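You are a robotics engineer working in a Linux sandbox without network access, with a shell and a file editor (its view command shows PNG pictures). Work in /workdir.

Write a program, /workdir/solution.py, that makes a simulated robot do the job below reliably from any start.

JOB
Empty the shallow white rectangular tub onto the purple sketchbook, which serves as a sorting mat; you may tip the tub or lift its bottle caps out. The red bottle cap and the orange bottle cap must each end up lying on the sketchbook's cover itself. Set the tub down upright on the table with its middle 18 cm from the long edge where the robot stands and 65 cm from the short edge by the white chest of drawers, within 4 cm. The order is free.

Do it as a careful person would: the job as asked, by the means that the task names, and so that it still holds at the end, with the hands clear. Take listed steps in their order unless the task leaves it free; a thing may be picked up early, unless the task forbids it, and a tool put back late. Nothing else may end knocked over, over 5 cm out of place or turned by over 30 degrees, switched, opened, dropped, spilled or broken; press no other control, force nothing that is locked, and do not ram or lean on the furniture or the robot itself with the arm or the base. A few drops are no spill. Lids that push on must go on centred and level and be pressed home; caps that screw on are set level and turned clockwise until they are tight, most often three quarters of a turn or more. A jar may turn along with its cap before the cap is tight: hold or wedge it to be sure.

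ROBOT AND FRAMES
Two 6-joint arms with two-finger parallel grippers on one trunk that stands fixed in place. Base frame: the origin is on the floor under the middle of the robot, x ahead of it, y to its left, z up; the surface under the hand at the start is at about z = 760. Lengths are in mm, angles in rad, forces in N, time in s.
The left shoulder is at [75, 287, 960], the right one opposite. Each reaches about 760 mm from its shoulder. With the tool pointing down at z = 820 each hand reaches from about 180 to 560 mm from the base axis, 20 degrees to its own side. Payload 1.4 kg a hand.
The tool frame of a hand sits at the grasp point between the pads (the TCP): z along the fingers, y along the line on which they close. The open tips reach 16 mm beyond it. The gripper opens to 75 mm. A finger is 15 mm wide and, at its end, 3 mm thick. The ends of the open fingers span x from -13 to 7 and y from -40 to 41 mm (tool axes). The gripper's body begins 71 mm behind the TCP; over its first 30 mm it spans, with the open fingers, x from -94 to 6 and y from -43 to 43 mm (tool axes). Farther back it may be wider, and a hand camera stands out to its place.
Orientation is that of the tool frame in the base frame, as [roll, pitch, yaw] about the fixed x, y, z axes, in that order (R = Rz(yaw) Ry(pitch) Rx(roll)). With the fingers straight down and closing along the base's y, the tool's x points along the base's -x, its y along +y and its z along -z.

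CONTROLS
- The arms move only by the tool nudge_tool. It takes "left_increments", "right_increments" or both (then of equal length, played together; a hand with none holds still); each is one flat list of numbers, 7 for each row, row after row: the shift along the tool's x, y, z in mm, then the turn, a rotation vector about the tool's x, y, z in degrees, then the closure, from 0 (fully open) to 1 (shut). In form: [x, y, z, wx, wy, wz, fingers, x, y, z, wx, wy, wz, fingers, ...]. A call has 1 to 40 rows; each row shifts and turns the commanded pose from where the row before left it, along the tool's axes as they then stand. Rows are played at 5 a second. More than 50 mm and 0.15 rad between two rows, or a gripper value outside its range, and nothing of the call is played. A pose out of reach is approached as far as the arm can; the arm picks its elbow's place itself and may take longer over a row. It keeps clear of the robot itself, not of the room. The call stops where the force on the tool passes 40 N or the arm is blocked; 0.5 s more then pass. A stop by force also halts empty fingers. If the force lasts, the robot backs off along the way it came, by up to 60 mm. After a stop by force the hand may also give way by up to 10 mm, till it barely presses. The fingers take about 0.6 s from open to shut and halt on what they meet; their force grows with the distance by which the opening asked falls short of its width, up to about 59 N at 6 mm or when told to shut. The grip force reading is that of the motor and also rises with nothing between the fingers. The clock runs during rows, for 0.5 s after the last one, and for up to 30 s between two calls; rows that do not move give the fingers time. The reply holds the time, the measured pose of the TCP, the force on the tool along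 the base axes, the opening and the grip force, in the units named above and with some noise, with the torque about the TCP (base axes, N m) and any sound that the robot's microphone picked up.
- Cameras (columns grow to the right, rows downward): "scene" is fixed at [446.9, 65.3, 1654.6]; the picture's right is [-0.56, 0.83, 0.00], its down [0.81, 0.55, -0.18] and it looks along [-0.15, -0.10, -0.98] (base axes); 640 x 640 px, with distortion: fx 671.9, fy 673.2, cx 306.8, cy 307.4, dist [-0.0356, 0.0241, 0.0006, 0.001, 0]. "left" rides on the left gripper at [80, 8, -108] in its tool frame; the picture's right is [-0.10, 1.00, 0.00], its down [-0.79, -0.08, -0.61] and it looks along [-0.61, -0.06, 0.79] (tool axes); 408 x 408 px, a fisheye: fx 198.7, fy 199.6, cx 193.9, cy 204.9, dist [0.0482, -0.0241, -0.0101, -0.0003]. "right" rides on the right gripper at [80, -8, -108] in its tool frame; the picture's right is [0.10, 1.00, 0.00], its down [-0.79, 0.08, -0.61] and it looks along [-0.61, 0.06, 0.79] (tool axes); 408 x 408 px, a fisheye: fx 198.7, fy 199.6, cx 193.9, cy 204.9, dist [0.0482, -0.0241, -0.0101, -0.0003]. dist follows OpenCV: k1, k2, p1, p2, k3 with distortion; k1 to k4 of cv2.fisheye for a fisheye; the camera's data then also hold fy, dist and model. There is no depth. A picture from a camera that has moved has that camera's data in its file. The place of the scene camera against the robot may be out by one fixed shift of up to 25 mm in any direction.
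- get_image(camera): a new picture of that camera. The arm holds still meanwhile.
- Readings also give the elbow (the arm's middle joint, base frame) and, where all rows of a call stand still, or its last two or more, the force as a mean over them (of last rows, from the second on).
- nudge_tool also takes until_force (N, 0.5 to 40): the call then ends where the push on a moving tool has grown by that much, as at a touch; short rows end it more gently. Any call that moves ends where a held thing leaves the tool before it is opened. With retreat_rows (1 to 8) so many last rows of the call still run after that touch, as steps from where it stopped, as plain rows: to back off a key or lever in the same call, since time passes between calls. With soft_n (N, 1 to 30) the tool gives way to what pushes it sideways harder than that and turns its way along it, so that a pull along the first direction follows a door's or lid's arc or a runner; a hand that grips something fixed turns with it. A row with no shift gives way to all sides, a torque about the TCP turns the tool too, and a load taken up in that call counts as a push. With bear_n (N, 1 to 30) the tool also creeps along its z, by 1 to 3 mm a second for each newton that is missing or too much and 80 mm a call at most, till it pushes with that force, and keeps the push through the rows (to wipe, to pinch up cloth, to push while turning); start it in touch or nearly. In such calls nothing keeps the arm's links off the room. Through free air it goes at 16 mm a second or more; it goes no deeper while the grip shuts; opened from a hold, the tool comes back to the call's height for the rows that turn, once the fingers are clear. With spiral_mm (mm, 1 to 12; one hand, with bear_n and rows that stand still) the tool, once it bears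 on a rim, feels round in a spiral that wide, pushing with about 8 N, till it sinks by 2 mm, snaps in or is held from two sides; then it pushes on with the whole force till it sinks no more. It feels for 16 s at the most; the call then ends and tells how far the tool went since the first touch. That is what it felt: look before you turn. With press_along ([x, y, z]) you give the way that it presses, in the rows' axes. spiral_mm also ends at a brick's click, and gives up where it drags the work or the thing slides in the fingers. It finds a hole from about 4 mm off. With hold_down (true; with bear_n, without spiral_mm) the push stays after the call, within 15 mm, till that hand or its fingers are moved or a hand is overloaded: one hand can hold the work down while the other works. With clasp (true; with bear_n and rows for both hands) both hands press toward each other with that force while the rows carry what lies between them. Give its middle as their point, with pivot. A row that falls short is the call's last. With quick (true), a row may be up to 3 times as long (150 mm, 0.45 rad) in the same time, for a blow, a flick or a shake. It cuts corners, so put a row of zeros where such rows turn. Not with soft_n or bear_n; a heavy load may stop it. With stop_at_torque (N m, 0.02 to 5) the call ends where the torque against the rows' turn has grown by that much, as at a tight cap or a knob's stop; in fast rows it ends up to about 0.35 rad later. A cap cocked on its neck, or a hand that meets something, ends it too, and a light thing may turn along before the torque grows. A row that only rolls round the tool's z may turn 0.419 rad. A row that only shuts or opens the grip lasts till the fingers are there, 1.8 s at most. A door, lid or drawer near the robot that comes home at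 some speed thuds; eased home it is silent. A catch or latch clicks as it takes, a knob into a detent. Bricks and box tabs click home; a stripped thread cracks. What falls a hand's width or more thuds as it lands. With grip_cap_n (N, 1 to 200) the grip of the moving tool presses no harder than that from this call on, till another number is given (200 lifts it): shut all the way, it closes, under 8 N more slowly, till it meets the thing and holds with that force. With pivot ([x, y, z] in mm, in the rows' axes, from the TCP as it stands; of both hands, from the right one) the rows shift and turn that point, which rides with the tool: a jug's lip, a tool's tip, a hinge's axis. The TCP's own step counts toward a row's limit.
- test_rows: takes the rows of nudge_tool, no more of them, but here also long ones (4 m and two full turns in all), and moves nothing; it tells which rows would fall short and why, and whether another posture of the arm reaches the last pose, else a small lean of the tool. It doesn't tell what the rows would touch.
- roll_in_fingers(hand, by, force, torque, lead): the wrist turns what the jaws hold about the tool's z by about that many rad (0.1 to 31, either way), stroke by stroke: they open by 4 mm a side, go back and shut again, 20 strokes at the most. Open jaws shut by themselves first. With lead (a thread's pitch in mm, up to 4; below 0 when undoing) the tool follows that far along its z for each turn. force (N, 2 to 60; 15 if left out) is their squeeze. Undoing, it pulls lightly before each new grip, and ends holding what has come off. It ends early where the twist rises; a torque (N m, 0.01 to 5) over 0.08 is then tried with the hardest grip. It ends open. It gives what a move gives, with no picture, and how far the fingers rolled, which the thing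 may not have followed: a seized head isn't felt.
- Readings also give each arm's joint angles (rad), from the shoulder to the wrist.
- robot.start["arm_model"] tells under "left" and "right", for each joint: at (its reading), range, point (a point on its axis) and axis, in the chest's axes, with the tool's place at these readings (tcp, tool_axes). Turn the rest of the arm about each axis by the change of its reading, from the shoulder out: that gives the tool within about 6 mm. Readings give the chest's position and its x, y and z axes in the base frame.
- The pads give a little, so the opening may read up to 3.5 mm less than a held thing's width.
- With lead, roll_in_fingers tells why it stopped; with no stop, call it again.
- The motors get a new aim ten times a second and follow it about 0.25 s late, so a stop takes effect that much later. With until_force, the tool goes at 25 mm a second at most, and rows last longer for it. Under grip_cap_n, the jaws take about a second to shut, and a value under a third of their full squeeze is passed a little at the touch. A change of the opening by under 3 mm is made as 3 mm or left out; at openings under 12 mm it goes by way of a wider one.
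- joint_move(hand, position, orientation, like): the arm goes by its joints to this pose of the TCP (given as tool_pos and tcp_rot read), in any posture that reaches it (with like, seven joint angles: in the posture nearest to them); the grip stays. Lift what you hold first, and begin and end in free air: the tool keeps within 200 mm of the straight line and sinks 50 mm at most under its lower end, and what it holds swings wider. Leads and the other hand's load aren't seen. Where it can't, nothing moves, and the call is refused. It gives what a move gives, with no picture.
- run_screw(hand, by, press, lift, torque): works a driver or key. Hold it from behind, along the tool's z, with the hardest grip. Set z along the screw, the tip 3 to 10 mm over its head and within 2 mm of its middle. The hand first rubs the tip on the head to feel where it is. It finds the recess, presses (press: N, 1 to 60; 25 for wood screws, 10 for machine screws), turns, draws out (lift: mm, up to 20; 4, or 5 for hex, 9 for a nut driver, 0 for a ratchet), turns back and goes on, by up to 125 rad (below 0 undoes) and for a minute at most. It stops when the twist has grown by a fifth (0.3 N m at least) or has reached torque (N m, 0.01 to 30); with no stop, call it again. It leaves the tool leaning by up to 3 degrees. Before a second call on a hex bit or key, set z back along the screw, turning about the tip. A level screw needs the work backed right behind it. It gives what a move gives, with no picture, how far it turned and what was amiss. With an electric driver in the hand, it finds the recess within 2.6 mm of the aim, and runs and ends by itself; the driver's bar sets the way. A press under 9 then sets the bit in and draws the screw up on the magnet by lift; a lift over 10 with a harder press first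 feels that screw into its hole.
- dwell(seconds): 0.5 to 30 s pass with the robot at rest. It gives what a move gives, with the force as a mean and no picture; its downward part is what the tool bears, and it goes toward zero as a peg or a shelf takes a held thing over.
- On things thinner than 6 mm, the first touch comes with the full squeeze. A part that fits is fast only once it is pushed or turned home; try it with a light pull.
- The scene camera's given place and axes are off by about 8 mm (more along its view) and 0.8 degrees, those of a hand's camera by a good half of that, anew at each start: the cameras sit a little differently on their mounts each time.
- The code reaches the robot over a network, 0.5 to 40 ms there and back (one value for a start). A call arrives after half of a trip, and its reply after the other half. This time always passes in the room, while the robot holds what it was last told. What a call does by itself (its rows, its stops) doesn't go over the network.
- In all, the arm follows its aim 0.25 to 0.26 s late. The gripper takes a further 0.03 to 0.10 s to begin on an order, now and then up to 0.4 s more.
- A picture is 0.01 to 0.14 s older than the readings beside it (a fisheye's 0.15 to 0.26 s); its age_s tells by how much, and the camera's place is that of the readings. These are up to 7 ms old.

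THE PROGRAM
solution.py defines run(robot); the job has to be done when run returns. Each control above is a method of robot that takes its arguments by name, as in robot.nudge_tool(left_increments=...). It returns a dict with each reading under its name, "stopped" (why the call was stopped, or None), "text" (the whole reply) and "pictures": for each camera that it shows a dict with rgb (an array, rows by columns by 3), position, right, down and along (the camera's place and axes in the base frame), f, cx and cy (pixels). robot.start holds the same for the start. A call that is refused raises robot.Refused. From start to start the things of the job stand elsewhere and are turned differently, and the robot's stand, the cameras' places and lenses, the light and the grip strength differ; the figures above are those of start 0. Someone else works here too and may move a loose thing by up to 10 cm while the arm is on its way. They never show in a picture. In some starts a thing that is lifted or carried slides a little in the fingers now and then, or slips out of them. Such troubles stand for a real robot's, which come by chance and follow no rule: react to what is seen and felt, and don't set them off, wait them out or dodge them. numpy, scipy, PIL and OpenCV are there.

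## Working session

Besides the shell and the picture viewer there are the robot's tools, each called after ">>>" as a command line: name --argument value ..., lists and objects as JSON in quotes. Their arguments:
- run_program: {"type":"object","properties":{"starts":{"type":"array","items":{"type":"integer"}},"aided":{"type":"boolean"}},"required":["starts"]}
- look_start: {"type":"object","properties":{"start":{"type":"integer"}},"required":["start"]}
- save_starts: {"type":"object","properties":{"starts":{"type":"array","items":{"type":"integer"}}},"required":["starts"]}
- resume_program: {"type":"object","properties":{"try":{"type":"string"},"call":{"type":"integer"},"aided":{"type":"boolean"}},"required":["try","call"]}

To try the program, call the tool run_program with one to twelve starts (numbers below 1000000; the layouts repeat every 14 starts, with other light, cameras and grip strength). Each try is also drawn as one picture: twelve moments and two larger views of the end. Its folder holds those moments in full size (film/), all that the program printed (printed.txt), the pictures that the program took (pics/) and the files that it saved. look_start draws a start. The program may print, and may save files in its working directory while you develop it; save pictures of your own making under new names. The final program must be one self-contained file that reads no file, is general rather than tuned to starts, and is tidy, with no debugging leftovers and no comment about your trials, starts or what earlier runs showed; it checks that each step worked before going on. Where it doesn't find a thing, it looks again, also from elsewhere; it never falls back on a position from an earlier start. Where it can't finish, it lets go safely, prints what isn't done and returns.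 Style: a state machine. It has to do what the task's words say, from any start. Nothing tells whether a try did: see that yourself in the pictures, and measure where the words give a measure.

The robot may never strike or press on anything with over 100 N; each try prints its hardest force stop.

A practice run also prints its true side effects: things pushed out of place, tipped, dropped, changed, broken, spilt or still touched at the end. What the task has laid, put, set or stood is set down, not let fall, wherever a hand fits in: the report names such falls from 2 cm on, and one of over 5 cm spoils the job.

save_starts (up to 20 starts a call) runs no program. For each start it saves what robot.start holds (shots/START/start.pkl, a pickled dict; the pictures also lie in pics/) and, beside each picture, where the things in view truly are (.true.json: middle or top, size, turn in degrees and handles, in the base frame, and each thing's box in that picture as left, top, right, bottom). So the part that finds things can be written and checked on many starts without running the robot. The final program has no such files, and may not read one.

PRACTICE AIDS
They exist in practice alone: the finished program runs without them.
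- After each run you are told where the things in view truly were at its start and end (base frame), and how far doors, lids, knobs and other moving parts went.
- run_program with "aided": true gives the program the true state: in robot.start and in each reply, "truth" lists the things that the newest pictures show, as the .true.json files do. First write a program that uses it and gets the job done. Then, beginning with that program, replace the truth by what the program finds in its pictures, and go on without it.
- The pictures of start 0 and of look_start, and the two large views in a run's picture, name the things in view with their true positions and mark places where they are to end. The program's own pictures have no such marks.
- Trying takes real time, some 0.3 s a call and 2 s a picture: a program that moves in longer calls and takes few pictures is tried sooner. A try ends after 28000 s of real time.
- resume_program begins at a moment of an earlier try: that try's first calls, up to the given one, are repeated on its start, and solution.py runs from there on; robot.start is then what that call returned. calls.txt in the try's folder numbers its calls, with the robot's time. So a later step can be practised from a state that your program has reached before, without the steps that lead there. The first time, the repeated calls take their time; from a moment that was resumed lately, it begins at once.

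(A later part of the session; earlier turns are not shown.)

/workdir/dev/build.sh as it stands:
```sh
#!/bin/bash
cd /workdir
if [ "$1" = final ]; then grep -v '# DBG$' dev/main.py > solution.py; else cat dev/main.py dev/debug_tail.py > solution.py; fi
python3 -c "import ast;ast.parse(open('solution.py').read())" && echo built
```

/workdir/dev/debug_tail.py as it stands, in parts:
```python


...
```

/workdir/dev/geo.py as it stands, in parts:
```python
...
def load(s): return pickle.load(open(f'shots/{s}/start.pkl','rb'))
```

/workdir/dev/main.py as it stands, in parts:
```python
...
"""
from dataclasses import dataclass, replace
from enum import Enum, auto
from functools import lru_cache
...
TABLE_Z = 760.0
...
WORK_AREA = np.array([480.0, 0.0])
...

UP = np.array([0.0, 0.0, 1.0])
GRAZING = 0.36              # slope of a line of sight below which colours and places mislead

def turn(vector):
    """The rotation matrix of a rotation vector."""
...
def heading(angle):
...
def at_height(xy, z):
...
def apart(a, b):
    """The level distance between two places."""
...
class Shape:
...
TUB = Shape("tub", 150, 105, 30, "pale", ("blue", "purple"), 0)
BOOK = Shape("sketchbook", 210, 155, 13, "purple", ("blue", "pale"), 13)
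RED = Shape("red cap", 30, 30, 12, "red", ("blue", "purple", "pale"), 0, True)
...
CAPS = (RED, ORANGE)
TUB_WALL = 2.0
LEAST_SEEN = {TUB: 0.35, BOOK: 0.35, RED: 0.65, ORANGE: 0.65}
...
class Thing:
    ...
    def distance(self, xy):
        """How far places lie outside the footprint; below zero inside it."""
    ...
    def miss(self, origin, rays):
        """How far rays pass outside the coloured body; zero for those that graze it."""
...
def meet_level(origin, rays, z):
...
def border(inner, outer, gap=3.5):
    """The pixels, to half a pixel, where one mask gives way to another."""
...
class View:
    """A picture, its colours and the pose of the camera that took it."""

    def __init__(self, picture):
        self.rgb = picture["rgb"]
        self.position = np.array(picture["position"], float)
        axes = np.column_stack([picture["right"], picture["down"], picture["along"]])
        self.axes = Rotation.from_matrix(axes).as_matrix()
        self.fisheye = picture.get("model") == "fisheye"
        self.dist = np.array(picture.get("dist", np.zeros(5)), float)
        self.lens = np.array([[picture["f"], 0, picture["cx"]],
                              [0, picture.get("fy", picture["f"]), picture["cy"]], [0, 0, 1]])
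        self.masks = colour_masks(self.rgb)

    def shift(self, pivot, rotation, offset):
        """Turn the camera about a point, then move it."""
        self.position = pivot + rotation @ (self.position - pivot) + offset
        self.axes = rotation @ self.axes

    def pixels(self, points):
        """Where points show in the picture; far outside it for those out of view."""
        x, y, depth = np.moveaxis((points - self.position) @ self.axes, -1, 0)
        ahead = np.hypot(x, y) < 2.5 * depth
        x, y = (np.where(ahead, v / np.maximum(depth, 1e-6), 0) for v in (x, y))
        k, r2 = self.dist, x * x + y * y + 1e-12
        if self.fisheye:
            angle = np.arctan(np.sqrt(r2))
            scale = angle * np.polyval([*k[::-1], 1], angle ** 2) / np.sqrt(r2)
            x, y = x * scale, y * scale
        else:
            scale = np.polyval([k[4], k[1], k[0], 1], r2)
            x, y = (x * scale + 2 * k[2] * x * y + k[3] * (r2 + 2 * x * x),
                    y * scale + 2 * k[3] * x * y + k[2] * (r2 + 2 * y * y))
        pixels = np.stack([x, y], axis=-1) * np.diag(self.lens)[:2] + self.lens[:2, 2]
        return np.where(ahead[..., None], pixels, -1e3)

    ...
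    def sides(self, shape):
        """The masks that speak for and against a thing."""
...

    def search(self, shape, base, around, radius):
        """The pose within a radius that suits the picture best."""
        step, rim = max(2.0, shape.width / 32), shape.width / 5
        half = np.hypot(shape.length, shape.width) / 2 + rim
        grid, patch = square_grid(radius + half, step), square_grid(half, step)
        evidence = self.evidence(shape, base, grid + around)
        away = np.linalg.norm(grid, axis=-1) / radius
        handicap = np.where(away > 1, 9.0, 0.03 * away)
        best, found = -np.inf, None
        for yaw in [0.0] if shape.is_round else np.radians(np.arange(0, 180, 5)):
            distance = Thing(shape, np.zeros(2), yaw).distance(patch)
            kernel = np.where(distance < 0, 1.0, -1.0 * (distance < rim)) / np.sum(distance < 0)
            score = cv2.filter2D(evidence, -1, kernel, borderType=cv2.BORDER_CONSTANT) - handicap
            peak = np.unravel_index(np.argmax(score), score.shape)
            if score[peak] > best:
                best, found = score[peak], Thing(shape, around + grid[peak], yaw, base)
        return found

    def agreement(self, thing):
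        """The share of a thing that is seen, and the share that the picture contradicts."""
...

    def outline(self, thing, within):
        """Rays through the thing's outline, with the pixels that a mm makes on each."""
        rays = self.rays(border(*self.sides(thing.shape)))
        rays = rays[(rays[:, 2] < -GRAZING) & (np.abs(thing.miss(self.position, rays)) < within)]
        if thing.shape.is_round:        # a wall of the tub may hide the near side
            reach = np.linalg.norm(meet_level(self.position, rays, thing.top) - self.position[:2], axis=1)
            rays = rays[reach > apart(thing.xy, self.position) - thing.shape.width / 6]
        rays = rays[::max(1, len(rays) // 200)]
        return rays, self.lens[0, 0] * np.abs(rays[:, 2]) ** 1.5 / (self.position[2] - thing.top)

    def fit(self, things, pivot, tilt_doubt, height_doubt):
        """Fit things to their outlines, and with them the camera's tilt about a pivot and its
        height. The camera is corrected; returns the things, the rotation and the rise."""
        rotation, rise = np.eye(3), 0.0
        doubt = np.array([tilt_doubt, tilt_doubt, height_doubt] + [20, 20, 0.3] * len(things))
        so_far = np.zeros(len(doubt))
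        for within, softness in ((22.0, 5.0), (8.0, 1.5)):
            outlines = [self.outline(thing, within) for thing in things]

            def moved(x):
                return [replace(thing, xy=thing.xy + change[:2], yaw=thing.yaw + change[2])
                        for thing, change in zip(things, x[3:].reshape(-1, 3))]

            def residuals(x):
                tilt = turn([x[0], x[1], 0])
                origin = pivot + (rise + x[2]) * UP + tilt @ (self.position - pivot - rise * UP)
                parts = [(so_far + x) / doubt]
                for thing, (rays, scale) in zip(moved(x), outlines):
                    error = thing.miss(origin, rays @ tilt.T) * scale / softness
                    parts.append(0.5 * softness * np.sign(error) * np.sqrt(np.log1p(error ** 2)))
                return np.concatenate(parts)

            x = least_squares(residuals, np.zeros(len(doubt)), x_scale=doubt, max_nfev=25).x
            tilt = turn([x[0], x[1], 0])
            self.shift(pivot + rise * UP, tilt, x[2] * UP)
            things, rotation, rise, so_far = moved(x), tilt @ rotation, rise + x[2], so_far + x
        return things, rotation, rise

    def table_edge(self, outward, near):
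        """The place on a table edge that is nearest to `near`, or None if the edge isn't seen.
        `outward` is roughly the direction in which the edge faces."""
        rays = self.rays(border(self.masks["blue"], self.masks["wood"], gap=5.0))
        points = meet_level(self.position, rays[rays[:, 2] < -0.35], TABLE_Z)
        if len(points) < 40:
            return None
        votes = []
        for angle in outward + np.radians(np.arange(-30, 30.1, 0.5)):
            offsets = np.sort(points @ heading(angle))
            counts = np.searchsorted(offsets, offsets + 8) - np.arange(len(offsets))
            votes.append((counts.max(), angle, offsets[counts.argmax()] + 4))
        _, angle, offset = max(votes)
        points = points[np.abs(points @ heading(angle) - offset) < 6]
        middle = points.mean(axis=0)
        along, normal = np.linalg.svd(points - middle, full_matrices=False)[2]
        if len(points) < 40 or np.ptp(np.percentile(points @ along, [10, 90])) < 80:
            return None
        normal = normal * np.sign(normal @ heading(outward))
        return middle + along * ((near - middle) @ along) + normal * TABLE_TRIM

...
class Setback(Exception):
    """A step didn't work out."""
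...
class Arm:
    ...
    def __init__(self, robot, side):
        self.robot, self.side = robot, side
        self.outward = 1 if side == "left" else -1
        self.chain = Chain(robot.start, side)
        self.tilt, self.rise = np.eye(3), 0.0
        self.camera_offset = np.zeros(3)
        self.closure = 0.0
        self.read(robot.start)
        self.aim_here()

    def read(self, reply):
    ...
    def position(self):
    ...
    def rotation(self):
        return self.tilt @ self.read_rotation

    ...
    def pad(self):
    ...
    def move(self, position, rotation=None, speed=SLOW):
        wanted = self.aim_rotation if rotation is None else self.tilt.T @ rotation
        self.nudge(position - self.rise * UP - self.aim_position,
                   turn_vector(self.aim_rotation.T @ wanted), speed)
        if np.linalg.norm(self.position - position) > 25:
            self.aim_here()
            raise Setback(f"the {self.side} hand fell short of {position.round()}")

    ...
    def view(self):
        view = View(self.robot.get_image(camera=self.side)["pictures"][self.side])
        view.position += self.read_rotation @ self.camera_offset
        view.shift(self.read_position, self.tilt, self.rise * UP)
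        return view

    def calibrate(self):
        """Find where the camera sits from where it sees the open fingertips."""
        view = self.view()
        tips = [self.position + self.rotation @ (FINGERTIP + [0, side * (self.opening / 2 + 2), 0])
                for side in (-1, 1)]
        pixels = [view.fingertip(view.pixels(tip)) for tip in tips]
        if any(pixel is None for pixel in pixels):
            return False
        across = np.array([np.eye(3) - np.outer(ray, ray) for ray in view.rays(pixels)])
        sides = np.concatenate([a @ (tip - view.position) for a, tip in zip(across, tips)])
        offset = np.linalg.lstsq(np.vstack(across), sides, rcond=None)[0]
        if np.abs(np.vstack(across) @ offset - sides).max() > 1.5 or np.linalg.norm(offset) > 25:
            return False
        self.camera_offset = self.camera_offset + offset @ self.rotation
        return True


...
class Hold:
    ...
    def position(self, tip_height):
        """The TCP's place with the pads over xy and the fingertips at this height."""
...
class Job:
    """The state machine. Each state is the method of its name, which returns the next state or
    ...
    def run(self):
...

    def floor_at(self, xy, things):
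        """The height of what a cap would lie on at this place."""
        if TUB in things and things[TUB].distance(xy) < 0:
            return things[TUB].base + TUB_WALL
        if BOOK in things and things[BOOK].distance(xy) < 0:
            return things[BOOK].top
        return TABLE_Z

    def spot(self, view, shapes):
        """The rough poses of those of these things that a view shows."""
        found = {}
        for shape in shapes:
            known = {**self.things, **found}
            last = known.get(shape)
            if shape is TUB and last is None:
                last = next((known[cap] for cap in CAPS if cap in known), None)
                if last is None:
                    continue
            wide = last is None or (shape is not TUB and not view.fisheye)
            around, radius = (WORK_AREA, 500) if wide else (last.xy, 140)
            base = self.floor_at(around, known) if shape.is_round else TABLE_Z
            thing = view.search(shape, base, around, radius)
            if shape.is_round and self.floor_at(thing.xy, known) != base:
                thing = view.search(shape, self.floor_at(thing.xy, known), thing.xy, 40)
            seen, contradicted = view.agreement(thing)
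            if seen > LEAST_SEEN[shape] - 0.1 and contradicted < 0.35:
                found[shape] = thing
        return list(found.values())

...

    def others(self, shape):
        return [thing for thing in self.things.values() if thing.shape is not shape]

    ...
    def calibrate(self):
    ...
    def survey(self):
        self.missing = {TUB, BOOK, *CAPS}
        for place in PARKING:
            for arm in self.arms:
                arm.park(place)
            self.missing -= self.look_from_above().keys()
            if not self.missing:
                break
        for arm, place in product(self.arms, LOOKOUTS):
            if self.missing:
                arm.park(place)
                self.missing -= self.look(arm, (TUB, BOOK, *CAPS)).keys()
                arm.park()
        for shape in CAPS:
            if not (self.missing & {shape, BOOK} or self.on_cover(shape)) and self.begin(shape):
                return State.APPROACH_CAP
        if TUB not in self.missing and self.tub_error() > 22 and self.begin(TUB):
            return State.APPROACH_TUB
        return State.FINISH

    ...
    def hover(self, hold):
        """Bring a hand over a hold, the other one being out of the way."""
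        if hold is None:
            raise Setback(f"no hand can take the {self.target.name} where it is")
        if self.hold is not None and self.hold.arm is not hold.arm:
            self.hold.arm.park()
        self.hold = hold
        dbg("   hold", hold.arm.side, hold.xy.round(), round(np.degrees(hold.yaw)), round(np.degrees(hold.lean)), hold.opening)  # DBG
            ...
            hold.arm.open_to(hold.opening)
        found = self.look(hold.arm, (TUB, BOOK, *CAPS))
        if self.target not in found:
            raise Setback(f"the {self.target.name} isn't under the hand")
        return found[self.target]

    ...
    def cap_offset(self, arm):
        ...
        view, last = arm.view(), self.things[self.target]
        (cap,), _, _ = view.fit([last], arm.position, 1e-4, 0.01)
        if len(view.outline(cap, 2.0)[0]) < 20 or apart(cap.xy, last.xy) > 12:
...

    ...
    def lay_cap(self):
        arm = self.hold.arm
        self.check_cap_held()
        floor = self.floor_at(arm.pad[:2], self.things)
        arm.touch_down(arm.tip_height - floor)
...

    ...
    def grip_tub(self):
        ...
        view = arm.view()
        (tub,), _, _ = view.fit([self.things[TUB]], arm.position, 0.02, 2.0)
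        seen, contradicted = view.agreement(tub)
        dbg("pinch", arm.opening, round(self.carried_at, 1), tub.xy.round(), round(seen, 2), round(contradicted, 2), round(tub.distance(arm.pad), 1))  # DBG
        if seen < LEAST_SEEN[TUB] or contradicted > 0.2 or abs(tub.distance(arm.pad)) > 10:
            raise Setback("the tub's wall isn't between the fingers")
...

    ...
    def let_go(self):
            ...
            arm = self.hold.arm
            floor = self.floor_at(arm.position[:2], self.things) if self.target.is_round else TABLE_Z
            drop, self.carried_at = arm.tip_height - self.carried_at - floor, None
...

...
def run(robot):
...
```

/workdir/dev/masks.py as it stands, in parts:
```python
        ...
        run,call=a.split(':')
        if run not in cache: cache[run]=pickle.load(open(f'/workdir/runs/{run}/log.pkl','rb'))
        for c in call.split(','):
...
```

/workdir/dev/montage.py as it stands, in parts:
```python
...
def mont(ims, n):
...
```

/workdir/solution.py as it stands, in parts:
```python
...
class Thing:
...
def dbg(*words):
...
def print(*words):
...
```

View /tmp/m.png

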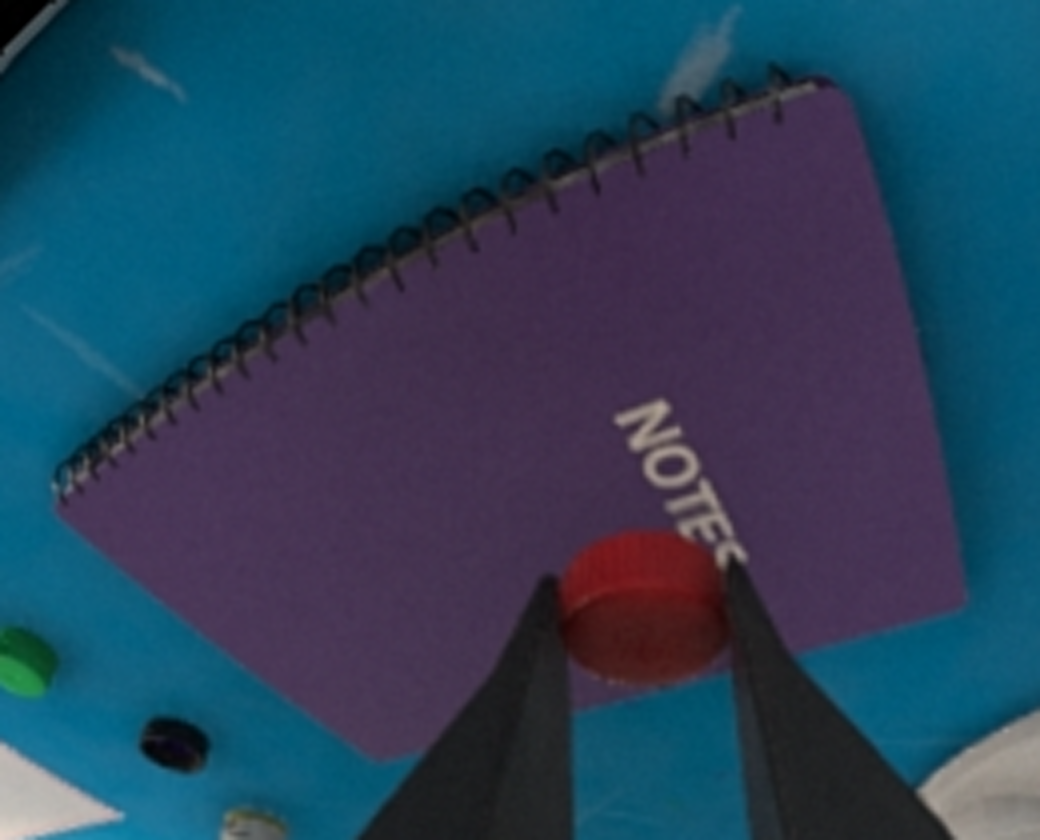

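```bash
cd /workdir && python3 - <<'EOF'
s=open('dev/main.py').read()
def sub(a,b,new):
    global s
    i=s.index(a); j=s.index(b,i)
    s=s[:i]+new+s[j:]
def rep(a,b):
    global s
    assert s.count(a)==1,(s.count(a),a)
    s=s.replace(a,b)
rep('BOOK = Shape("sketchbook", 210, 155, 13','BOOK = Shape("sketchbook", 210, 148, 13')
rep('''from dataclasses import dataclass, replace
''','''from copy import copy
from dataclasses import dataclass, replace
''')
rep('''UP = np.array([0.0, 0.0, 1.0])
''','''# How far a hand may truly be tilted and raised against its readings, and tilts to start from.
TILT_DOUBT, HEIGHT_DOUBT = 0.07, 5.0
TRIAL_TILTS = ((0, 0, 0), (0.12, 0, 0), (-0.12, 0, 0), (0, 0.12, 0), (0, -0.12, 0))

UP = np.array([0.0, 0.0, 1.0])
''')
sub('''    def shift(self, pivot''','''    def pixels(self, points):''','''    def corrected(self, tilt, rise):
        """The view as it is if the hand is truly tilted (a rotation vector) and raised so much."""
        view, rotation = copy(self), turn(tilt)
        view.tilt, view.rise = np.array(tilt, float), rise
        view.position = self.hand + rotation @ (self.read_position - self.hand) + rise * UP
        view.axes = rotation @ self.read_axes
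        return view

''')
sub('''    """A picture, its colours and the pose''','''        self.fisheye =''','''    """A picture, its colours and the pose of the camera that took it. `offset` corrects the
    camera's given place; `hand` is the TCP of the hand that carries it."""

    def __init__(self, picture, offset, hand=None):
        self.rgb = picture["rgb"]
        axes = np.column_stack([picture["right"], picture["down"], picture["along"]])
        self.position = self.read_position = np.array(picture["position"]) + offset
        self.axes = self.read_axes = Rotation.from_matrix(axes).as_matrix()
        self.hand, self.tilt, self.rise = hand, np.zeros(3), 0.0
''')
rep('''    def search(self, shape, base, around, radius):
        """The pose within a radius that suits the picture best."""''','''    def search(self, shape, base, around, radius, yaws):
        """The pose within a radius and with one of these yaws that suits the picture best."""''')
rep('''        for yaw in [0.0] if shape.is_round else np.radians(np.arange(0, 180, 5)):''','''        for yaw in [0.0] if shape.is_round else yaws:''')
sub('''    def outline(self, thing, within):''','''    def table_edge(''','''    def outline(self, thing, within):
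        """Rays through the thing's outline, with the pixels that a mm makes on each."""
        rays = self.rays(border(*self.sides(thing.shape)))
        rays = rays[(rays[:, 2] < -GRAZING) & (np.abs(thing.miss(self.position, rays)) < within)]
        if thing.shape.is_round:        # a wall of the tub may hide the near side
            reach = np.linalg.norm(meet_level(self.position, rays, thing.top) - self.position[:2], axis=1)
            rays = rays[reach > apart(thing.xy, self.position) - thing.shape.width / 6]
        return rays, self.lens[0, 0] * np.abs(rays[:, 2]) ** 1.5 / (self.position[2] - thing.top)

    def fit(self, thing, with_hand=False):
        """Fit a thing to its outline, if asked with the hand's tilt and height.
        Returns the thing and the view that goes with it."""
        doubt = np.array([30, 30, 0.3] + [TILT_DOUBT, TILT_DOUBT, HEIGHT_DOUBT] * with_hand)
        x = np.array([0, 0, 0] + [*self.tilt[:2], self.rise] * with_hand, float)

        def posed(x):
            view = self.corrected([x[3], x[4], 0], x[5]) if with_hand else self
            return replace(thing, xy=thing.xy + x[:2], yaw=thing.yaw + x[2]), view

        for within, softness in ((22.0, 6.0), (14.0, 3.0), (7.0, 1.5)):
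            moved, view = posed(x)
            rays, scale = view.outline(moved, within)
            stride = max(1, len(rays) // 200)
            rays, scale = rays[::stride] @ view.axes, scale[::stride]

            def residuals(x):
                moved, view = posed(x)
                error = moved.miss(view.position, rays @ view.axes.T) * scale / softness
                return np.r_[x / doubt, 0.5 * softness * np.sign(error) * np.sqrt(np.log1p(error ** 2))]

            x = least_squares(residuals, x, x_scale=doubt, max_nfev=25).x
        return posed(x)

    def confirms(self, thing):
        seen, contradicted = self.agreement(thing)
        return seen > LEAST_SEEN[thing.shape] and contradicted < 0.2

    def support(self, thing):
        """How many pixels of the outline lie where the thing has it."""
        rays, scale = self.outline(thing, 7.0)
        return np.sum(np.abs(thing.miss(self.position, rays)) * scale < 1.5)

''')
rep('''        self.tilt, self.rise = np.eye(3), 0.0
        self.camera_offset''','''        self.tilt, self.rise = np.zeros(3), 0.0
        self.camera_offset''')
rep('''        return self.tilt @ self.read_rotation''','''        return turn(self.tilt) @ self.read_rotation''')
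rep('''self.tilt.T @ rotation''','''turn(-self.tilt) @ rotation''')
sub('''        view = View(self.robot.get_image(camera=self.side)''','''    def calibrate(self):''','''        picture = self.robot.get_image(camera=self.side)["pictures"][self.side]
        view = View(picture, self.read_rotation @ self.camera_offset, self.read_position)
        return view.corrected(self.tilt, self.rise)

''')
sub('''    def spot(self, view, shapes):''','''    def others(self, shape):''','''    def spot(self, view, shape):
        """A thing's rough pose. A hand's camera seeks it near where it was; the tub is first
        sought round the caps, since other things are as white."""
        last, yaws = self.things.get(shape), np.radians(np.arange(0, 180, 5))
        if last is not None and view.hand is not None and shape not in self.missing:
            around, radius, yaws = last.xy, 140, last.yaw + np.radians(np.arange(-30, 31, 5))
        elif shape is TUB:
            last = last or next((self.things[cap] for cap in CAPS if cap in self.things), None)
            around, radius = (last.xy, 140) if last else (WORK_AREA, 150)
        else:
            around, radius = WORK_AREA, 500
        if not shape.is_round:
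            return view.search(shape, TABLE_Z, around, radius, yaws)
        rough = view.search(shape, self.floor_at(around), around, radius, yaws)
        return view.search(shape, self.floor_at(rough.xy), rough.xy, 40, yaws)

    def measure(self, view, shapes):
        """Note the poses of those of these things that a view shows; returns their shapes."""
        found = set()
        for shape in shapes:
            thing, _ = view.fit(self.spot(view, shape))
            if view.confirms(thing):
                self.things[shape] = thing
                found.add(shape)
        dbg("   measured", view.hand is not None, [(s.name, self.things[s].xy.round(1).tolist(), round(np.degrees(self.things[s].yaw)), self.things[s].base) for s in shapes if s in found], np.degrees(view.tilt).round(1), round(view.rise, 1))  # DBG
        return found

    def true_view(self, arm):
        """A hand's view, with the tilt and the height at which the tub or the sketchbook,
        whichever is nearer, shows in its true shape. The arm is corrected likewise."""
        view = arm.view()
        near = {shape: self.things[shape].distance(arm.pad) for shape in (TUB, BOOK) if shape in self.things}
        for shape in sorted(near, key=near.get):
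            trials = [view.corrected(tilt, 0.0) for tilt in TRIAL_TILTS]
            fits = [trial.fit(self.spot(trial, shape), with_hand=True) for trial in trials]
            fits = [(trial.support(thing), trial) for thing, trial in fits if trial.confirms(thing)]
            if fits:
                _, view = max(fits, key=lambda fit: fit[0])
                arm.tilt, arm.rise = view.tilt, view.rise
                break
        return view

    def look(self, arm, shapes):
        """Measure things with a hand's camera. The tub also ties the scene camera to the hands."""
        found = self.measure(self.true_view(arm), shapes)
        if TUB in found and self.scene_tub is not None:
            change = self.things[TUB].xy - self.scene_tub
            if np.linalg.norm(self.scene_shift + change) < 45:
                self.scene_shift = self.scene_shift + change
                for shape in self.things.keys() - found:
                    self.things[shape] = replace(self.things[shape], xy=self.things[shape].xy + change)
        self.scene_tub = None
        return found

    def look_from_above(self):
        view = View(self.robot.get_image(camera="scene")["pictures"]["scene"], at_height(self.scene_shift, 0.0))
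        if TUB not in self.things:
            self.measure(view, CAPS)
        found = self.measure(view, (TUB, BOOK, *CAPS))
        self.scene_tub = self.things[TUB].xy if TUB in found else None
        return found

''')
sub('''    def floor_at(self, xy, things):''','''    def spot(''','''    def floor_at(self, xy):
        """The height of what a cap would lie on at this place."""
        for shape, height in ((TUB, TUB_WALL), (BOOK, BOOK.height)):
            if shape in self.things and self.things[shape].distance(xy) < 0:
                return TABLE_Z + height
        return TABLE_Z

''')
s=s.replace('self.floor_at(arm.pad[:2], self.things)','self.floor_at(arm.pad)').replace('self.floor_at(arm.position[:2], self.things)','self.floor_at(arm.pad)')
rep('self.look_from_above().keys()','self.look_from_above()')
rep('self.look(arm, (TUB, BOOK, *CAPS)).keys()','self.look(arm, (TUB, BOOK, *CAPS))')
rep('''        found = self.look(hold.arm, (TUB, BOOK, *CAPS))
        if self.target not in found:
            raise Setback(f"the {self.target.name} isn't under the hand")
        return found[self.target]''','''        if self.target not in self.look(hold.arm, (TUB, BOOK, *CAPS)):
            raise Setback(f"the {self.target.name} isn't under the hand")
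        return self.things[self.target]''')
rep('''        (cap,), _, _ = view.fit([last], arm.position, 1e-4, 0.01)''','''        cap, _ = view.fit(last)''')
rep('''        (tub,), _, _ = view.fit([self.things[TUB]], arm.position, 0.02, 2.0)
        seen, contradicted = view.agreement(tub)
        dbg("pinch", arm.opening, round(self.carried_at, 1), tub.xy.round(), round(seen, 2), round(contradicted, 2), round(tub.distance(arm.pad), 1))  # DBG
        if seen < LEAST_SEEN[TUB] or contradicted > 0.2 or abs(tub.distance(arm.pad)) > 10:''','''        tub, _ = view.fit(self.things[TUB])
        dbg("pinch", arm.opening, round(self.carried_at, 1), tub.xy.round(), np.round(view.agreement(tub), 2), round(tub.distance(arm.pad), 1))  # DBG
        if not view.confirms(tub) or abs(tub.distance(arm.pad)) > 10:''')
open('dev/main.py','w').write(s)
EOF
dev/build.sh
cat > dev/t7.py <<'EOF'
"""Replay the logged looks with the present estimator."""
import sys,pickle,re,glob,time; sys.path.insert(0,'/workdir'); sys.path.insert(0,'/workdir/dev')
import solution as S, numpy as np
from truth import truth
from multiprocessing import Pool
np.set_printoptions(precision=1,suppress=True,linewidth=200)
class Fake:
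    def __init__(s,d): s.start=d; s.next=None
    def get_image(s,camera): return s.next
def one(run):
    n=int(run.split('start')[1]); log=pickle.load(open(run+'/log.pkl','rb')); lines=open(run+'/dbg.txt').read().splitlines()
    F=Fake(log[0][2]); J=S.Job(F); out=[]
    looks={int(l.split()[0]) for l in lines if re.search(r'measured (left|right|True)|under the hand',l)}
    touches={int(l.split()[0]):l.split()[2] for l in lines if l.split()[2] in('touch','laid')}
    first=min(i for i,e in enumerate(log) if e[0]=='get_image' and e[1]['camera']=='scene'); cal=set()
    for i,(name,kw,rep) in enumerate(log[1:],1):
        if name=='nudge_tool':
            for a in J.arms:
                if f'{a.side}_increments' in kw: a.read(rep); last=a
        else:
            F.next=rep; cam=kw['camera']
            if cam=='scene': J.missing={S.TUB,S.BOOK,*S.CAPS}-J.look_from_above()
            else:
                a=getattr(J,cam)
                if i<first and cam not in cal:
                    if a.calibrate(): cal.add(cam)
                elif i in looks:
                    t0=time.time(); f=J.look(a,(S.TUB,S.BOOK,*S.CAPS))
                    out.append((run[5:],i,cam[0],np.degrees(a.tilt[:2]),round(a.rise,1),''.join(s.name[0] for s in (S.TUB,S.BOOK,*S.CAPS) if s in f),J.things[S.TUB].xy,J.things[S.BOOK].xy,round(time.time()-t0,1)))
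        if i in touches and out and len(out[-1])==9:
            out[-1]+=(touches[i],round(last.tip_height-(762 if touches[i]=='touch' else 773),1))
    return out
if __name__=='__main__':
    runs=[r for p in sys.argv[2:] for r in sorted(glob.glob('runs/'+p))]
    with Pool(8) as p: res=sum(p.map(one,runs),[])
    for r in res:
        if re.search(sys.argv[1],r[0]): print(*r)
    for k in('touch','laid'):
        v=[r[10] for r in res if len(r)>9 and r[9]==k]; print(k,len(v),np.mean(v).round(1),np.std(v).round(1),min(v),max(v))
    print('tilt max',max(np.linalg.norm(r[3]) for r in res),'rise',min(r[4] for r in res),max(r[4] for r in res),'time',max(r[8] for r in res))
EOF
nproc; OMP_NUM_THREADS=1 python3 dev/t7.py 'start(12|6|3)$' '008_*' '007_*'
```

```text
built
2
008_start12 28 l [-0.7 -4.8] 4.0 tsro [379.2  37.4] [596.9 108.3] 0.5 touch 0.9
008_start12 43 l [ 0.9 -4.1] 6.0 s [379.2  37.4] [602.4 106.6] 1.1
008_start12 45 l [-0.3 -7.7] 22.6 s [379.2  37.4] [584.2 110.3] 1.7 laid 20.7
008_start12 61 l [-1.  -5.1] 2.2 tso [382.6  43.6] [596.7 111.9] 4.6
008_start12 70 l [-0.4 -4.7] 0.3 tso [382.5  41.8] [595.5 112.2] 3.5
008_start12 75 l [-0.1 -4.7] 1.6 tsro [382.1  42.9] [594.7 103.6] 2.5
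008_start12 84 l [-0.4 -4.8] 0.3 tso [382.4  42.1] [595.7 111.8] 1.6
008_start12 88 l [-0.5 -5.1] 1.7 tso [382.5  42.8] [597.  111.7] 1.7
008_start12 93 l [-0.6 -5. ] 2.6 tso [382.  43.] [596.8 111.1] 2.4
008_start12 98 r [-2.4  1.9] -2.1 tsro [384.2  50.3] [588.6 130.8] 1.7
008_start12 120 r [-0.  -1.8] -8.2  [384.2  50.3] [588.6 130.8] 1.8
008_start3 26 l [-2.2  0.5] -1.3 tsr [380.3 125.7] [584.2 165. ] 3.3
008_start3 28 l [-2.1  0.9] -0.6 tsro [380.6 126.8] [579.9  97.1] 2.1 touch -1.0
008_start3 43 l [-1.7  1. ] 1.9 s [380.6 126.8] [587.3 173.5] 1.3 laid 3.2
008_start3 59 l [-1.7  1.1] -1.3 tsro [382.9 120. ] [585.2 168.7] 1.3 touch -0.5
008_start3 81 l [-1.9  0.7] 3.0 sr [382.9 120. ] [585.3 174.1] 1.1 laid 4.2
008_start3 93 r [-1.3 -0.7] -2.3 tsro [369.  118.8] [577.4 158.3] 2.4
008_start3 117 r [-1.  -0.1] 0.3 tsr [409.1 -80.3] [592.1 164.4] 5.2
008_start6 26 l [-3.7 -1.9] -1.2 tsro [381.4  80.6] [563.  119.4] 3.4 touch -2.2
008_start6 42 l [-2.4 -1.4] 4.7 tso [379.5  82.5] [568.3 124.1] 1.7 laid 4.2
008_start6 55 l [-3. -1.] 1.2 tsro [380.8  80. ] [562.1 119.4] 3.5 touch -0.6
008_start6 70 l [-2.3 -2.6] 12.2 sr [380.8  80. ] [567.9 126.4] 0.9 laid 10.6
008_start6 84 r [ 0.7 -4.4] 4.4 tsro [369.6  60.1] [562.   89.1] 3.4
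008_start6 88 r [ 0.8 -4.3] 4.3 tsro [369.2  60. ] [560.7  89.4] 4.3
008_start6 113 r [-0.3 -3.6] 3.3 ts [ 408.8 -122.7] [567.7  91.4] 3.2
touch 31 -0.3 1.1 -3.2 1.9
laid 31 4.9 3.5 -1.9 20.7
tilt max 8.576633250218318 rise -9.4 22.6 time 7.0
```

```bash
cd /workdir && python3 - <<'EOF'
s=open('dev/main.py').read()
def sub(a,b,new):
    global s
    i=s.index(a); j=s.index(b,i)
    s=s[:i]+new+s[j:]
def rep(a,b):
    global s
    assert s.count(a)==1,(s.count(a),a)
    s=s.replace(a,b)
sub('''    def fit(self, thing, with_hand=False):''','''        for within, softness in''','''    def fit(self, thing, free=0):
        """Fit a thing to its outline, and with it the first `free` of the hand's two tilts and
        its height. Returns the thing and the view that goes with it."""
        hand = np.array([*self.tilt[:2], self.rise])
        doubt = np.array([30, 30, 0.3, TILT_DOUBT, TILT_DOUBT, HEIGHT_DOUBT])[:3 + free]
        x = np.r_[0, 0, 0, hand[:free]]

        def posed(x):
            roll, pitch, rise = *x[3:], *hand[free:]
            view = self.corrected([roll, pitch, 0], rise) if free else self
            return replace(thing, xy=thing.xy + x[:2], yaw=thing.yaw + x[2]), view

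''')
rep('''            trials = [view.corrected(tilt, 0.0) for tilt in TRIAL_TILTS]
            fits = [trial.fit(self.spot(trial, shape), with_hand=True) for trial in trials]''','''            trials = [view.corrected(tilt, arm.rise) for tilt in TRIAL_TILTS]
            fits = [trial.fit(self.spot(trial, shape), free=3 if shape is TUB else 2) for trial in trials]''')
rep('''        whichever is nearer, shows in its true shape. The arm is corrected likewise."""''','''        whichever is nearer, shows in its true shape. The arm is corrected likewise.
        The flat sketchbook tells the tilt alone."""''')
open('dev/main.py','w').write(s)
EOF
dev/build.sh
cat > dev/ov.py <<'EOF'
import sys,pickle,re; sys.path.insert(0,'/workdir'); sys.path.insert(0,'/workdir/dev')
import solution as S, numpy as np, cv2
from montage import mont
from t7 import Fake
np.set_printoptions(precision=1,suppress=True,linewidth=200)
def draw(im,v,t,k):
    sh=t.shape
    if sh.is_round: ring=t.xy+sh.width/2*np.array([S.heading(a) for a in np.linspace(0,6.3,40)])
    else:
        c=np.array([[1,1],[1,-1],[-1,-1],[-1,1],[1,1]])*[sh.length/2,sh.width/2]@t.axes+t.xy
        ring=np.vstack([np.linspace(c[i],c[i+1],15) for i in range(4)])
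    for z in {t.base+sh.coloured_from,t.top}:
        for p in v.pixels(S.at_height(ring,z)): cv2.circle(im,tuple(int(x) for x in (p+.5)*k),1,(0,255,0) if z==t.top else (0,255,255),-1)
ims=[]
for arg in sys.argv[2:]:
    run,calls=arg.split(':'); calls=[int(c) for c in calls.split(',')]
    log=pickle.load(open(f'runs/{run}/log.pkl','rb')); F=Fake(log[0][2]); J=S.Job(F); cal=set()
    first=min(i for i,e in enumerate(log) if e[0]=='get_image' and e[1]['camera']=='scene')
    for i,(name,kw,rep) in enumerate(log[1:max(calls)+1],1):
        if name=='nudge_tool':
            for a in J.arms:
                if f'{a.side}_increments' in kw: a.read(rep)
        else:
            F.next=rep; cam=kw['camera']
            if cam=='scene': J.missing={S.TUB,S.BOOK,*S.CAPS}-J.look_from_above()
            else:
                a=getattr(J,cam)
                if i<first and cam not in cal:
                    if a.calibrate(): cal.add(cam); print('cal',cam,a.camera_offset)
                elif i in calls:
                    if i>110: J.things[S.TUB]=S.replace(J.things[S.TUB],xy=a.pad[:2]+[52,0])
                    f=J.look(a,(S.TUB,S.BOOK,*S.CAPS)); v=a.view()
                    im=cv2.resize(v.rgb[:300,:,::-1].copy(),None,fx=1.5,fy=1.5)
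                    for s in f: draw(im,v,J.things[s],1.5)
                    print(i,a.read_position,np.degrees(S.Rotation.from_matrix(a.read_rotation).as_euler('xyz')),np.degrees(a.tilt),round(a.rise,1),[(s.name,J.things[s].xy,round(np.degrees(J.things[s].yaw),1)) for s in f])
                    ims.append(im)
cv2.imwrite('/tmp/m.png',mont(ims,int(sys.argv[1])))
EOF
python3 dev/ov.py 2 008_start6:88,113 008_start12:45 008_start3:28; sed -n '/ 88 /,$p' runs/008_start6/dbg.txt | grep aim | cut -c1-130
```

```text
built
cal left [-3.3  0.9 -3.6]
cal right [ 0.9  3.4 -3.3]
88 [327.6  72.6 839.4] [-179.5   15.1  -90.3] [ 0.8 -4.3  0. ] 4.3 [('orange cap', array([571.2, 118.1]), np.float64(0.0)), ('red cap', array([498.1, 113.8]), np.float64(0.0)), ('tub', array([369.2,  60. ]), np.float64(85.8)), ('sketchbook', array([560.5,  89.7]), np.float64(-4.1))]
113 [ 352.1 -140.8  844.1] [179.2   3.3 -94.3] [-0.3 -3.6  0. ] 3.3 [('tub', array([ 407. , -149.1]), np.float64(85.6)), ('sketchbook', array([567.6,  91.2]), np.float64(-3.2))]
cal left [-2.3  2.3  4.7]
cal right [ 4.8 -1.3 -0.9]
45 [562.6 155.  811.3] [-177.8    9.5  164.3] [-8.9 -6.5  0. ] 0.0 [('sketchbook', array([578.3, 102.9]), np.float64(93.7))]
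cal left [-0.4  2.7  7.4]
cal right [-4.9  3.3  8.4]
28 [367.2 159.1 838. ] [178.   14.7 179.2] [-2.1  0.9  0. ] -0.6 [('orange cap', array([378.4,  97.2]), np.float64(0.0)), ('red cap', array([369.3, 157.1]), np.float64(0.0)), ('tub', array([380.6, 126.8]), np.float64(88.3)), ('sketchbook', array([579.8,  97. ]), np.float64(95.7))]
 89  110.8        r aim [317.9  68.1 835. ] read-aim [ 0.6 -0.   3.4] tip 813.4 open 33.4 F [-7.0, -11.4, 0.4]
 90  111.7        r aim [317.3  68.2 827.6] read-aim [2.2 2.3 7.6] tip 810.1 open 33.4 F [-0.5, -0.7, 1.9]
 91  112.7        r aim [315.7  65.8 823.5] read-aim [ 0.9 -0.2  2.2] tip 800.7 open 33.4 F [1.0, 1.3, 1.4]
 92  113.6        r aim [317.   68.4 828.8] read-aim [ 0.3 -0.9  1.5] tip 805.3 open 33.4 F [-2.0, -3.9, -0.3]
 93  114.9        r aim [317.9  68.1 795. ] read-aim [1.5 0.9 6.1] tip 776.1 open 33.4 F [1.1, 1.6, 1.1]
 94  115.8        r aim [316.4  67.3 788.9] read-aim [2.3 1.  7. ] tip 770.9 open 33.4 F [-0.3, 0.5, 1.8]
 95  118.8        r aim [316.4  67.3 788.9] read-aim [1.8 0.  3.7] tip 767.6 open 0.8 F [0.4, 0.1, 0.7]
 97  120.0        r aim [318.2  67.3 812.6] read-aim [-2.  -4.  -9.2] tip 778.4 open 0.8 F [0.2, -0.3, -2.0]
 98  120.9        r aim [320.2  71.3 821.8] read-aim [-0.5 -2.5 -6.3] tip 790.5 open 0.8 F [-1.1, -1.7, -1.5]
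 99  121.8        r aim [318.7  69.8 818.9] read-aim [ 0.7 -0.9 -4. ] tip 789.9 open 0.8 F [4.0, 5.3, -0.2]
100  122.8        r aim [317.5  68.2 816.6] read-aim [-0.2 -2.1 -5.8] tip 785.8 open 0.8 F [3.1, 5.0, -0.2]
102  124.9        r aim [293.2 -36.8 812.6] read-aim [-1.3 -1.1 -4.9] tip 782.7 open 0.8 F [2.7, 3.1, -1.2]
104  127.3        r aim [ 351.7 -140.9  812.6] read-aim [ 1.1  0.3 -2.7] tip 784.9 open 0.8 F [2.5, 2.3, -0.8]
105  128.8        r aim [ 351.7 -140.9  791.8] read-aim [1.9 1.9 2.9] tip 769.7 open 0.8 F [0.9, 0.0, 2.2]
106  129.7        r aim [ 351.7 -140.9  787.8] read-aim [3.4 1.8 3.8] tip 766.6 open 0.8 F [-0.2, 0.7, 2.4]
107  130.7        r aim [ 351.7 -140.9  783.8] read-aim [3.3 1.9 7.5] tip 766.3 open 0.8 F [0.7, 0.2, 5.5]
108  131.6        r aim [ 351.7 -140.9  779.8] read-aim [ 3.2  2.  11.1] tip 765.9 open 0.8 F [0.0, 0.4, 7.7]
109  132.5        r aim [ 351.7 -140.9  785.9] read-aim [3.4 1.8 5.2] tip 766.1 open 0.8 F [0.5, 0.2, 4.0]
110  133.8        r aim [ 351.7 -140.9  785.9] read-aim [0.6 0.1 0.1] tip 761.0 open 33.8 F [-1.5, -0.7, 0.6]
111  135.5        r aim [ 352.3 -140.8  843. ] read-aim [-0.9 -1.5 -6.7] tip 811.3 open 33.8 F [-0.9, -0.9, -1.6]
112  136.5        r aim [ 353.2 -139.3  849.7] read-aim [-1.1 -1.5 -5.6] tip 819.1 open 33.8 F [-1.0, -1.0, -2.8]
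114  140.6        r aim [ 260.  -340.   956.7] read-aim [-1.8  1.8 -6. ] tip 928.0 open 33.8 F [-1.0, 0.3, -2.5]
```

View /tmp/m.png

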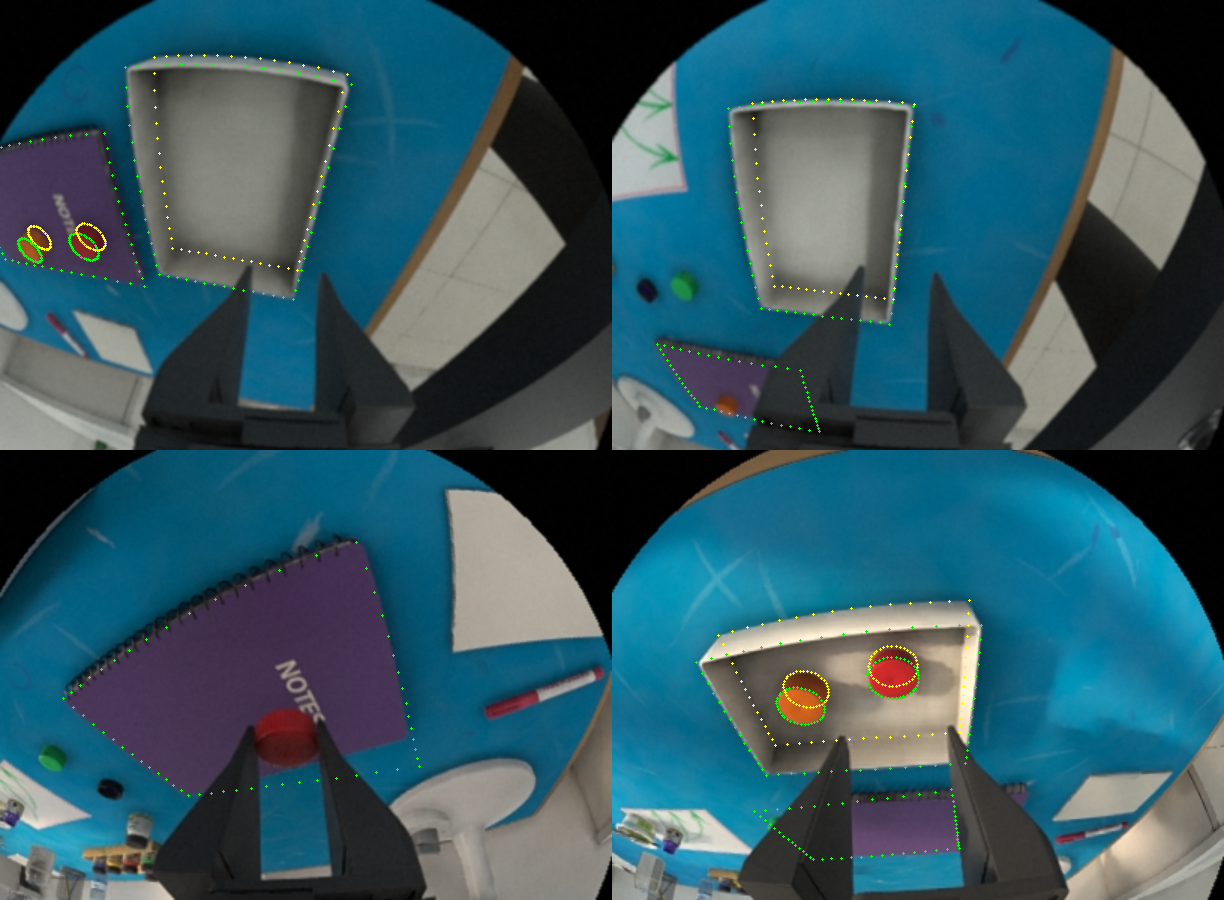

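```bash
cd /workdir && sed -n '/CARRY_CAP/,/laid/p' runs/008_start12/dbg.txt | head -n 14 | cut -c1-150; cat > /tmp/x.py <<'EOF'
import sys,pickle; sys.path.insert(0,'/workdir'); sys.path.insert(0,'/workdir/dev')
import solution as S, numpy as np
from t7 import Fake
np.set_printoptions(precision=2,suppress=True,linewidth=200)
log=pickle.load(open('runs/008_start12/log.pkl','rb')); F=Fake(log[0][2]); J=S.Job(F); a=J.left
a.camera_offset=np.array([-2.3,2.3,4.7]); J.missing=set()
for c in (43,45):
  J.things[S.BOOK]=S.Thing(S.BOOK,np.array([600.,107]),np.radians(91))
  a.read(log[c-1][2]); F.next=log[c][2]; v=a.view(); p=log[c][2]['pictures']['left']
  print(c,p['age_s'],(np.array(p['position'])-a.read_position)@a.read_rotation)
  for rise in (3,):
    for t in S.TRIAL_TILTS:
        tr=v.corrected(t,rise); r=J.spot(tr,S.BOOK); th,w=tr.fit(r,free=2)
        print(rise,t,r.xy,np.degrees(r.yaw).round(),'->',th.xy,np.degrees(th.yaw).round(),np.degrees(w.tilt),w.support(th),np.array(w.agreement(th)))
EOF
python3 /tmp/x.py
```

```text
 39   38.9 -- CARRY_CAP
 40   40.5        l aim [364.2  70.6 816.3] read-aim [-3.9  1.5 -5.1] tip 797.0 open 29.3 F [1.4, -1.6, -2.9]
 41   41.4        l aim [368.1  69.1 821.4] read-aim [-3.2  0.5 -4.3] tip 802.9 open 29.3 F [-1.7, 0.6, -1.4]
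 41   41.4    laying True [544. 154.] -17 15
 42   44.7        l aim [540.9 154.5 816.3] read-aim [ 0.2 -1.2  5. ] tip 807.0 open 29.3 F [5.6, -3.0, 1.6]
 43   44.7    measured left [('sketchbook', [606.8, 107.2], 92, 760.0)] [ 1.3 -5.7 -0.1] 5.8
 43   44.7    laying True [573. 154.] -16 15
 44   45.9        l aim [570.2 154.9 813.4] read-aim [-7.6  0.1 -2.1] tip 799.9 open 29.3 F [3.7, -1.0, 0.6]
 45   45.9    measured left [('sketchbook', [589.4, 111.7], 92, 760.0)] [ 0.6 -9.3  0. ] 24.7
 45   45.9 -- LAY_CAP
 46   48.6        l aim [570.2 154.9 761.7] read-aim [-5.2 -0.1 26. ] tip 795.0 open 29.3 F [-8.2, 1.6, 7.1]
 47   49.7        l aim [570.2 154.9 782.7] read-aim [-4.7 -0.1  5.8] tip 795.8 open 29.3 F [-1.1, -1.2, 0.2]
 47   49.7 laid red cap [569. 154. 802.] touch 22.8 margin 59.0
43 0.2 [  80.72    6.9  -108.8 ]
3 (0, 0, 0) [590.75 107.  ] 91.0 -> [601.64 105.67] 93.0 [ 0.11 -4.81  0.  ] 538 [0.69 0.  ]
3 (0.12, 0, 0) [586.12 120.88] 91.0 -> [601.64 105.67] 93.0 [ 0.11 -4.81  0.  ] 538 [0.69 0.  ]
3 (-0.12, 0, 0) [595.38  97.75] 91.0 -> [601.64 105.67] 93.0 [ 0.11 -4.81  0.  ] 538 [0.69 0.  ]
3 (0, 0.12, 0) [586.12 107.  ] 91.0 -> [601.64 105.67] 93.0 [ 0.11 -4.81  0.  ] 538 [0.69 0.  ]
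3 (0, -0.12, 0) [604.62 107.  ] 91.0 -> [601.64 105.67] 93.0 [ 0.11 -4.81  0.  ] 538 [0.69 0.  ]
45 0.207 [  80.86    7.49 -108.31]
3 (0, 0, 0) [567.62 125.5 ] 91.0 -> [578.97 103.3 ] 93.0 [-7.83 -6.6   0.  ] 453 [0.74 0.09]
3 (0.12, 0, 0) [567.62 148.62] 91.0 -> [578.4  171.37] 89.0 [ 11.93 -11.67   0.  ] 380 [0.55 0.28]
3 (-0.12, 0, 0) [572.25 102.38] 91.0 -> [578.96 103.3 ] 93.0 [-7.83 -6.6   0.  ] 453 [0.74 0.09]
3 (0, 0.12, 0) [563.   116.25] 91.0 -> [578.96 103.3 ] 93.0 [-7.83 -6.6   0.  ] 453 [0.74 0.09]
3 (0, -0.12, 0) [572.25 130.12] 91.0 -> [579.53 139.43] 92.0 [  1.  -15.6   0. ] 352 [0.67 0.17]
```

```bash
cd /workdir && python3 - <<'EOF'
import pickle
log=pickle.load(open('runs/008_start12/log.pkl','rb'))
for i in (41,42,44,46,47,48,49):
    r=log[i][2]; print(i,r['time_s'],r['left_tool_pos'],r['left_tcp_rot'],r['left_joint angles'],r['left_elbow'])
print(log[44][1]); print(log[44][2]['text'][:900])
print(log[46][2]['text'][:500])
EOF
```

```text
41 41.4 [364.9, 69.6, 817.1] [-3.103, 0.192, 2.454] [0.632, 0.557, 0.0, 1.763, 0.634, 1.522, -0.054] [188.9, 206.1, 1184.0]
42 44.7 [541.1, 153.3, 821.3] [-3.129, 0.203, 2.841] [0.293, 1.037, 0.0, 0.89, 1.014, 1.557, -0.007] [297.1, 229.0, 1094.9]
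44 45.9 [562.6, 155.0, 811.3] [-3.103, 0.166, 2.868] [0.269, 1.333, 0.0, 0.344, 1.297, 1.532, -0.005] [327.0, 226.0, 1022.0]
46 48.6 [565.0, 154.8, 787.7] [-3.103, 0.192, 2.869] [0.269, 1.251, 0.0, 0.604, 1.094, 1.532, -0.005] [320.9, 227.9, 1042.9]
47 49.7 [565.5, 154.8, 788.5] [-3.102, 0.192, 2.869] [0.267, 1.26, 0.0, 0.581, 1.108, 1.531, -0.005] [322.1, 228.0, 1040.9]
48 50.6 [565.2, 154.9, 788.5] [-3.103, 0.19, 2.869] [0.267, 1.262, 0.0, 0.579, 1.11, 1.531, -0.005] [322.0, 227.9, 1039.9]
49 51.9 [557.3, 156.3, 800.8] [-3.101, 0.161, 2.868] [0.269, 1.251, 0.0, 0.553, 1.178, 1.531, -0.005] [321.0, 228.1, 1043.2]
{'left_increments': [-13.407447684891808, 4.445501455111447, 4.037591950418, 0.9846839625977556, 0.6166034789044917, -0.7599244955774992, 1.0, -13.50794426690308, 4.334501170088265, 3.8173062042928425, 0.9846839625977556, 0.6166034789044917, -0.7599244955774992, 1.0, 0.0, 0.0, 0.0, 0.0, 0.0, 0.0, 1.0]}
time_s: 45.9
left_tool_pos: [562.6, 155.0, 811.3]
left_tcp_rot: [-3.103, 0.166, 2.868]
left_contact_force: [3.7, -1.0, 0.6]
left_moment: [0.08, 0.05, 0.02]
left_opening: 29.3
left_gripper_force: 11.2
left_joint angles: [0.269, 1.333, 0.0, 0.344, 1.297, 1.532, -0.005]
left_elbow: [327.0, 226.0, 1022.0]
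left hand out of reach, approached as far as the arm can: row 2 (row 2: the arm can't take that pose from this posture; short by 5.0 mm and 0.0 rad)
right_tool_pos: [259.5, -339.9, 948.6]
right_tcp_rot: [-3.14, -0.009, 3.138]
right_contact_force: [0.8, 0.3, -1.1]
right_moment: [-0.04, -0.04, -0.01]
right_opening: 75.0
right_gripper_force: 0.0
right_joint angles: [-0.161, -0.08, 0.0, 2.028, 1.203, 1.574, -0.157]
right_elbow: [59.0, -299.9, 1223.1]
left joints allow a turn about the tool's z of: [0.349, -0.349]
chest position: [-0.1, 0.1, 959.9]
chest axes: [[1.0, 0.0, 0.0], [0.0, 1.0, 0.0], 
time_s: 48.6
left_tool_pos: [565.0, 154.8, 787.7]
left_tcp_rot: [-3.103, 0.192, 2.869]
left_contact_force: [-8.2, 1.6, 7.1]
left_moment: [0.11, -0.21, 0.01]
left_opening: 29.3
left_gripper_force: 11.3
left_joint angles: [0.269, 1.251, 0.0, 0.604, 1.094, 1.532, -0.005]
left_elbow: [320.9, 227.9, 1042.9]
right_tool_pos: [259.6, -340.0, 948.7]
right_tcp_rot: [-3.14, -0.009, 3.138]
right_contact_force: [0.6, 0.7, -0.9]
right_moment: [-0.02, -0.02, -0.03]
right_opening: 75.0
right_gripper_force: 0.1
```

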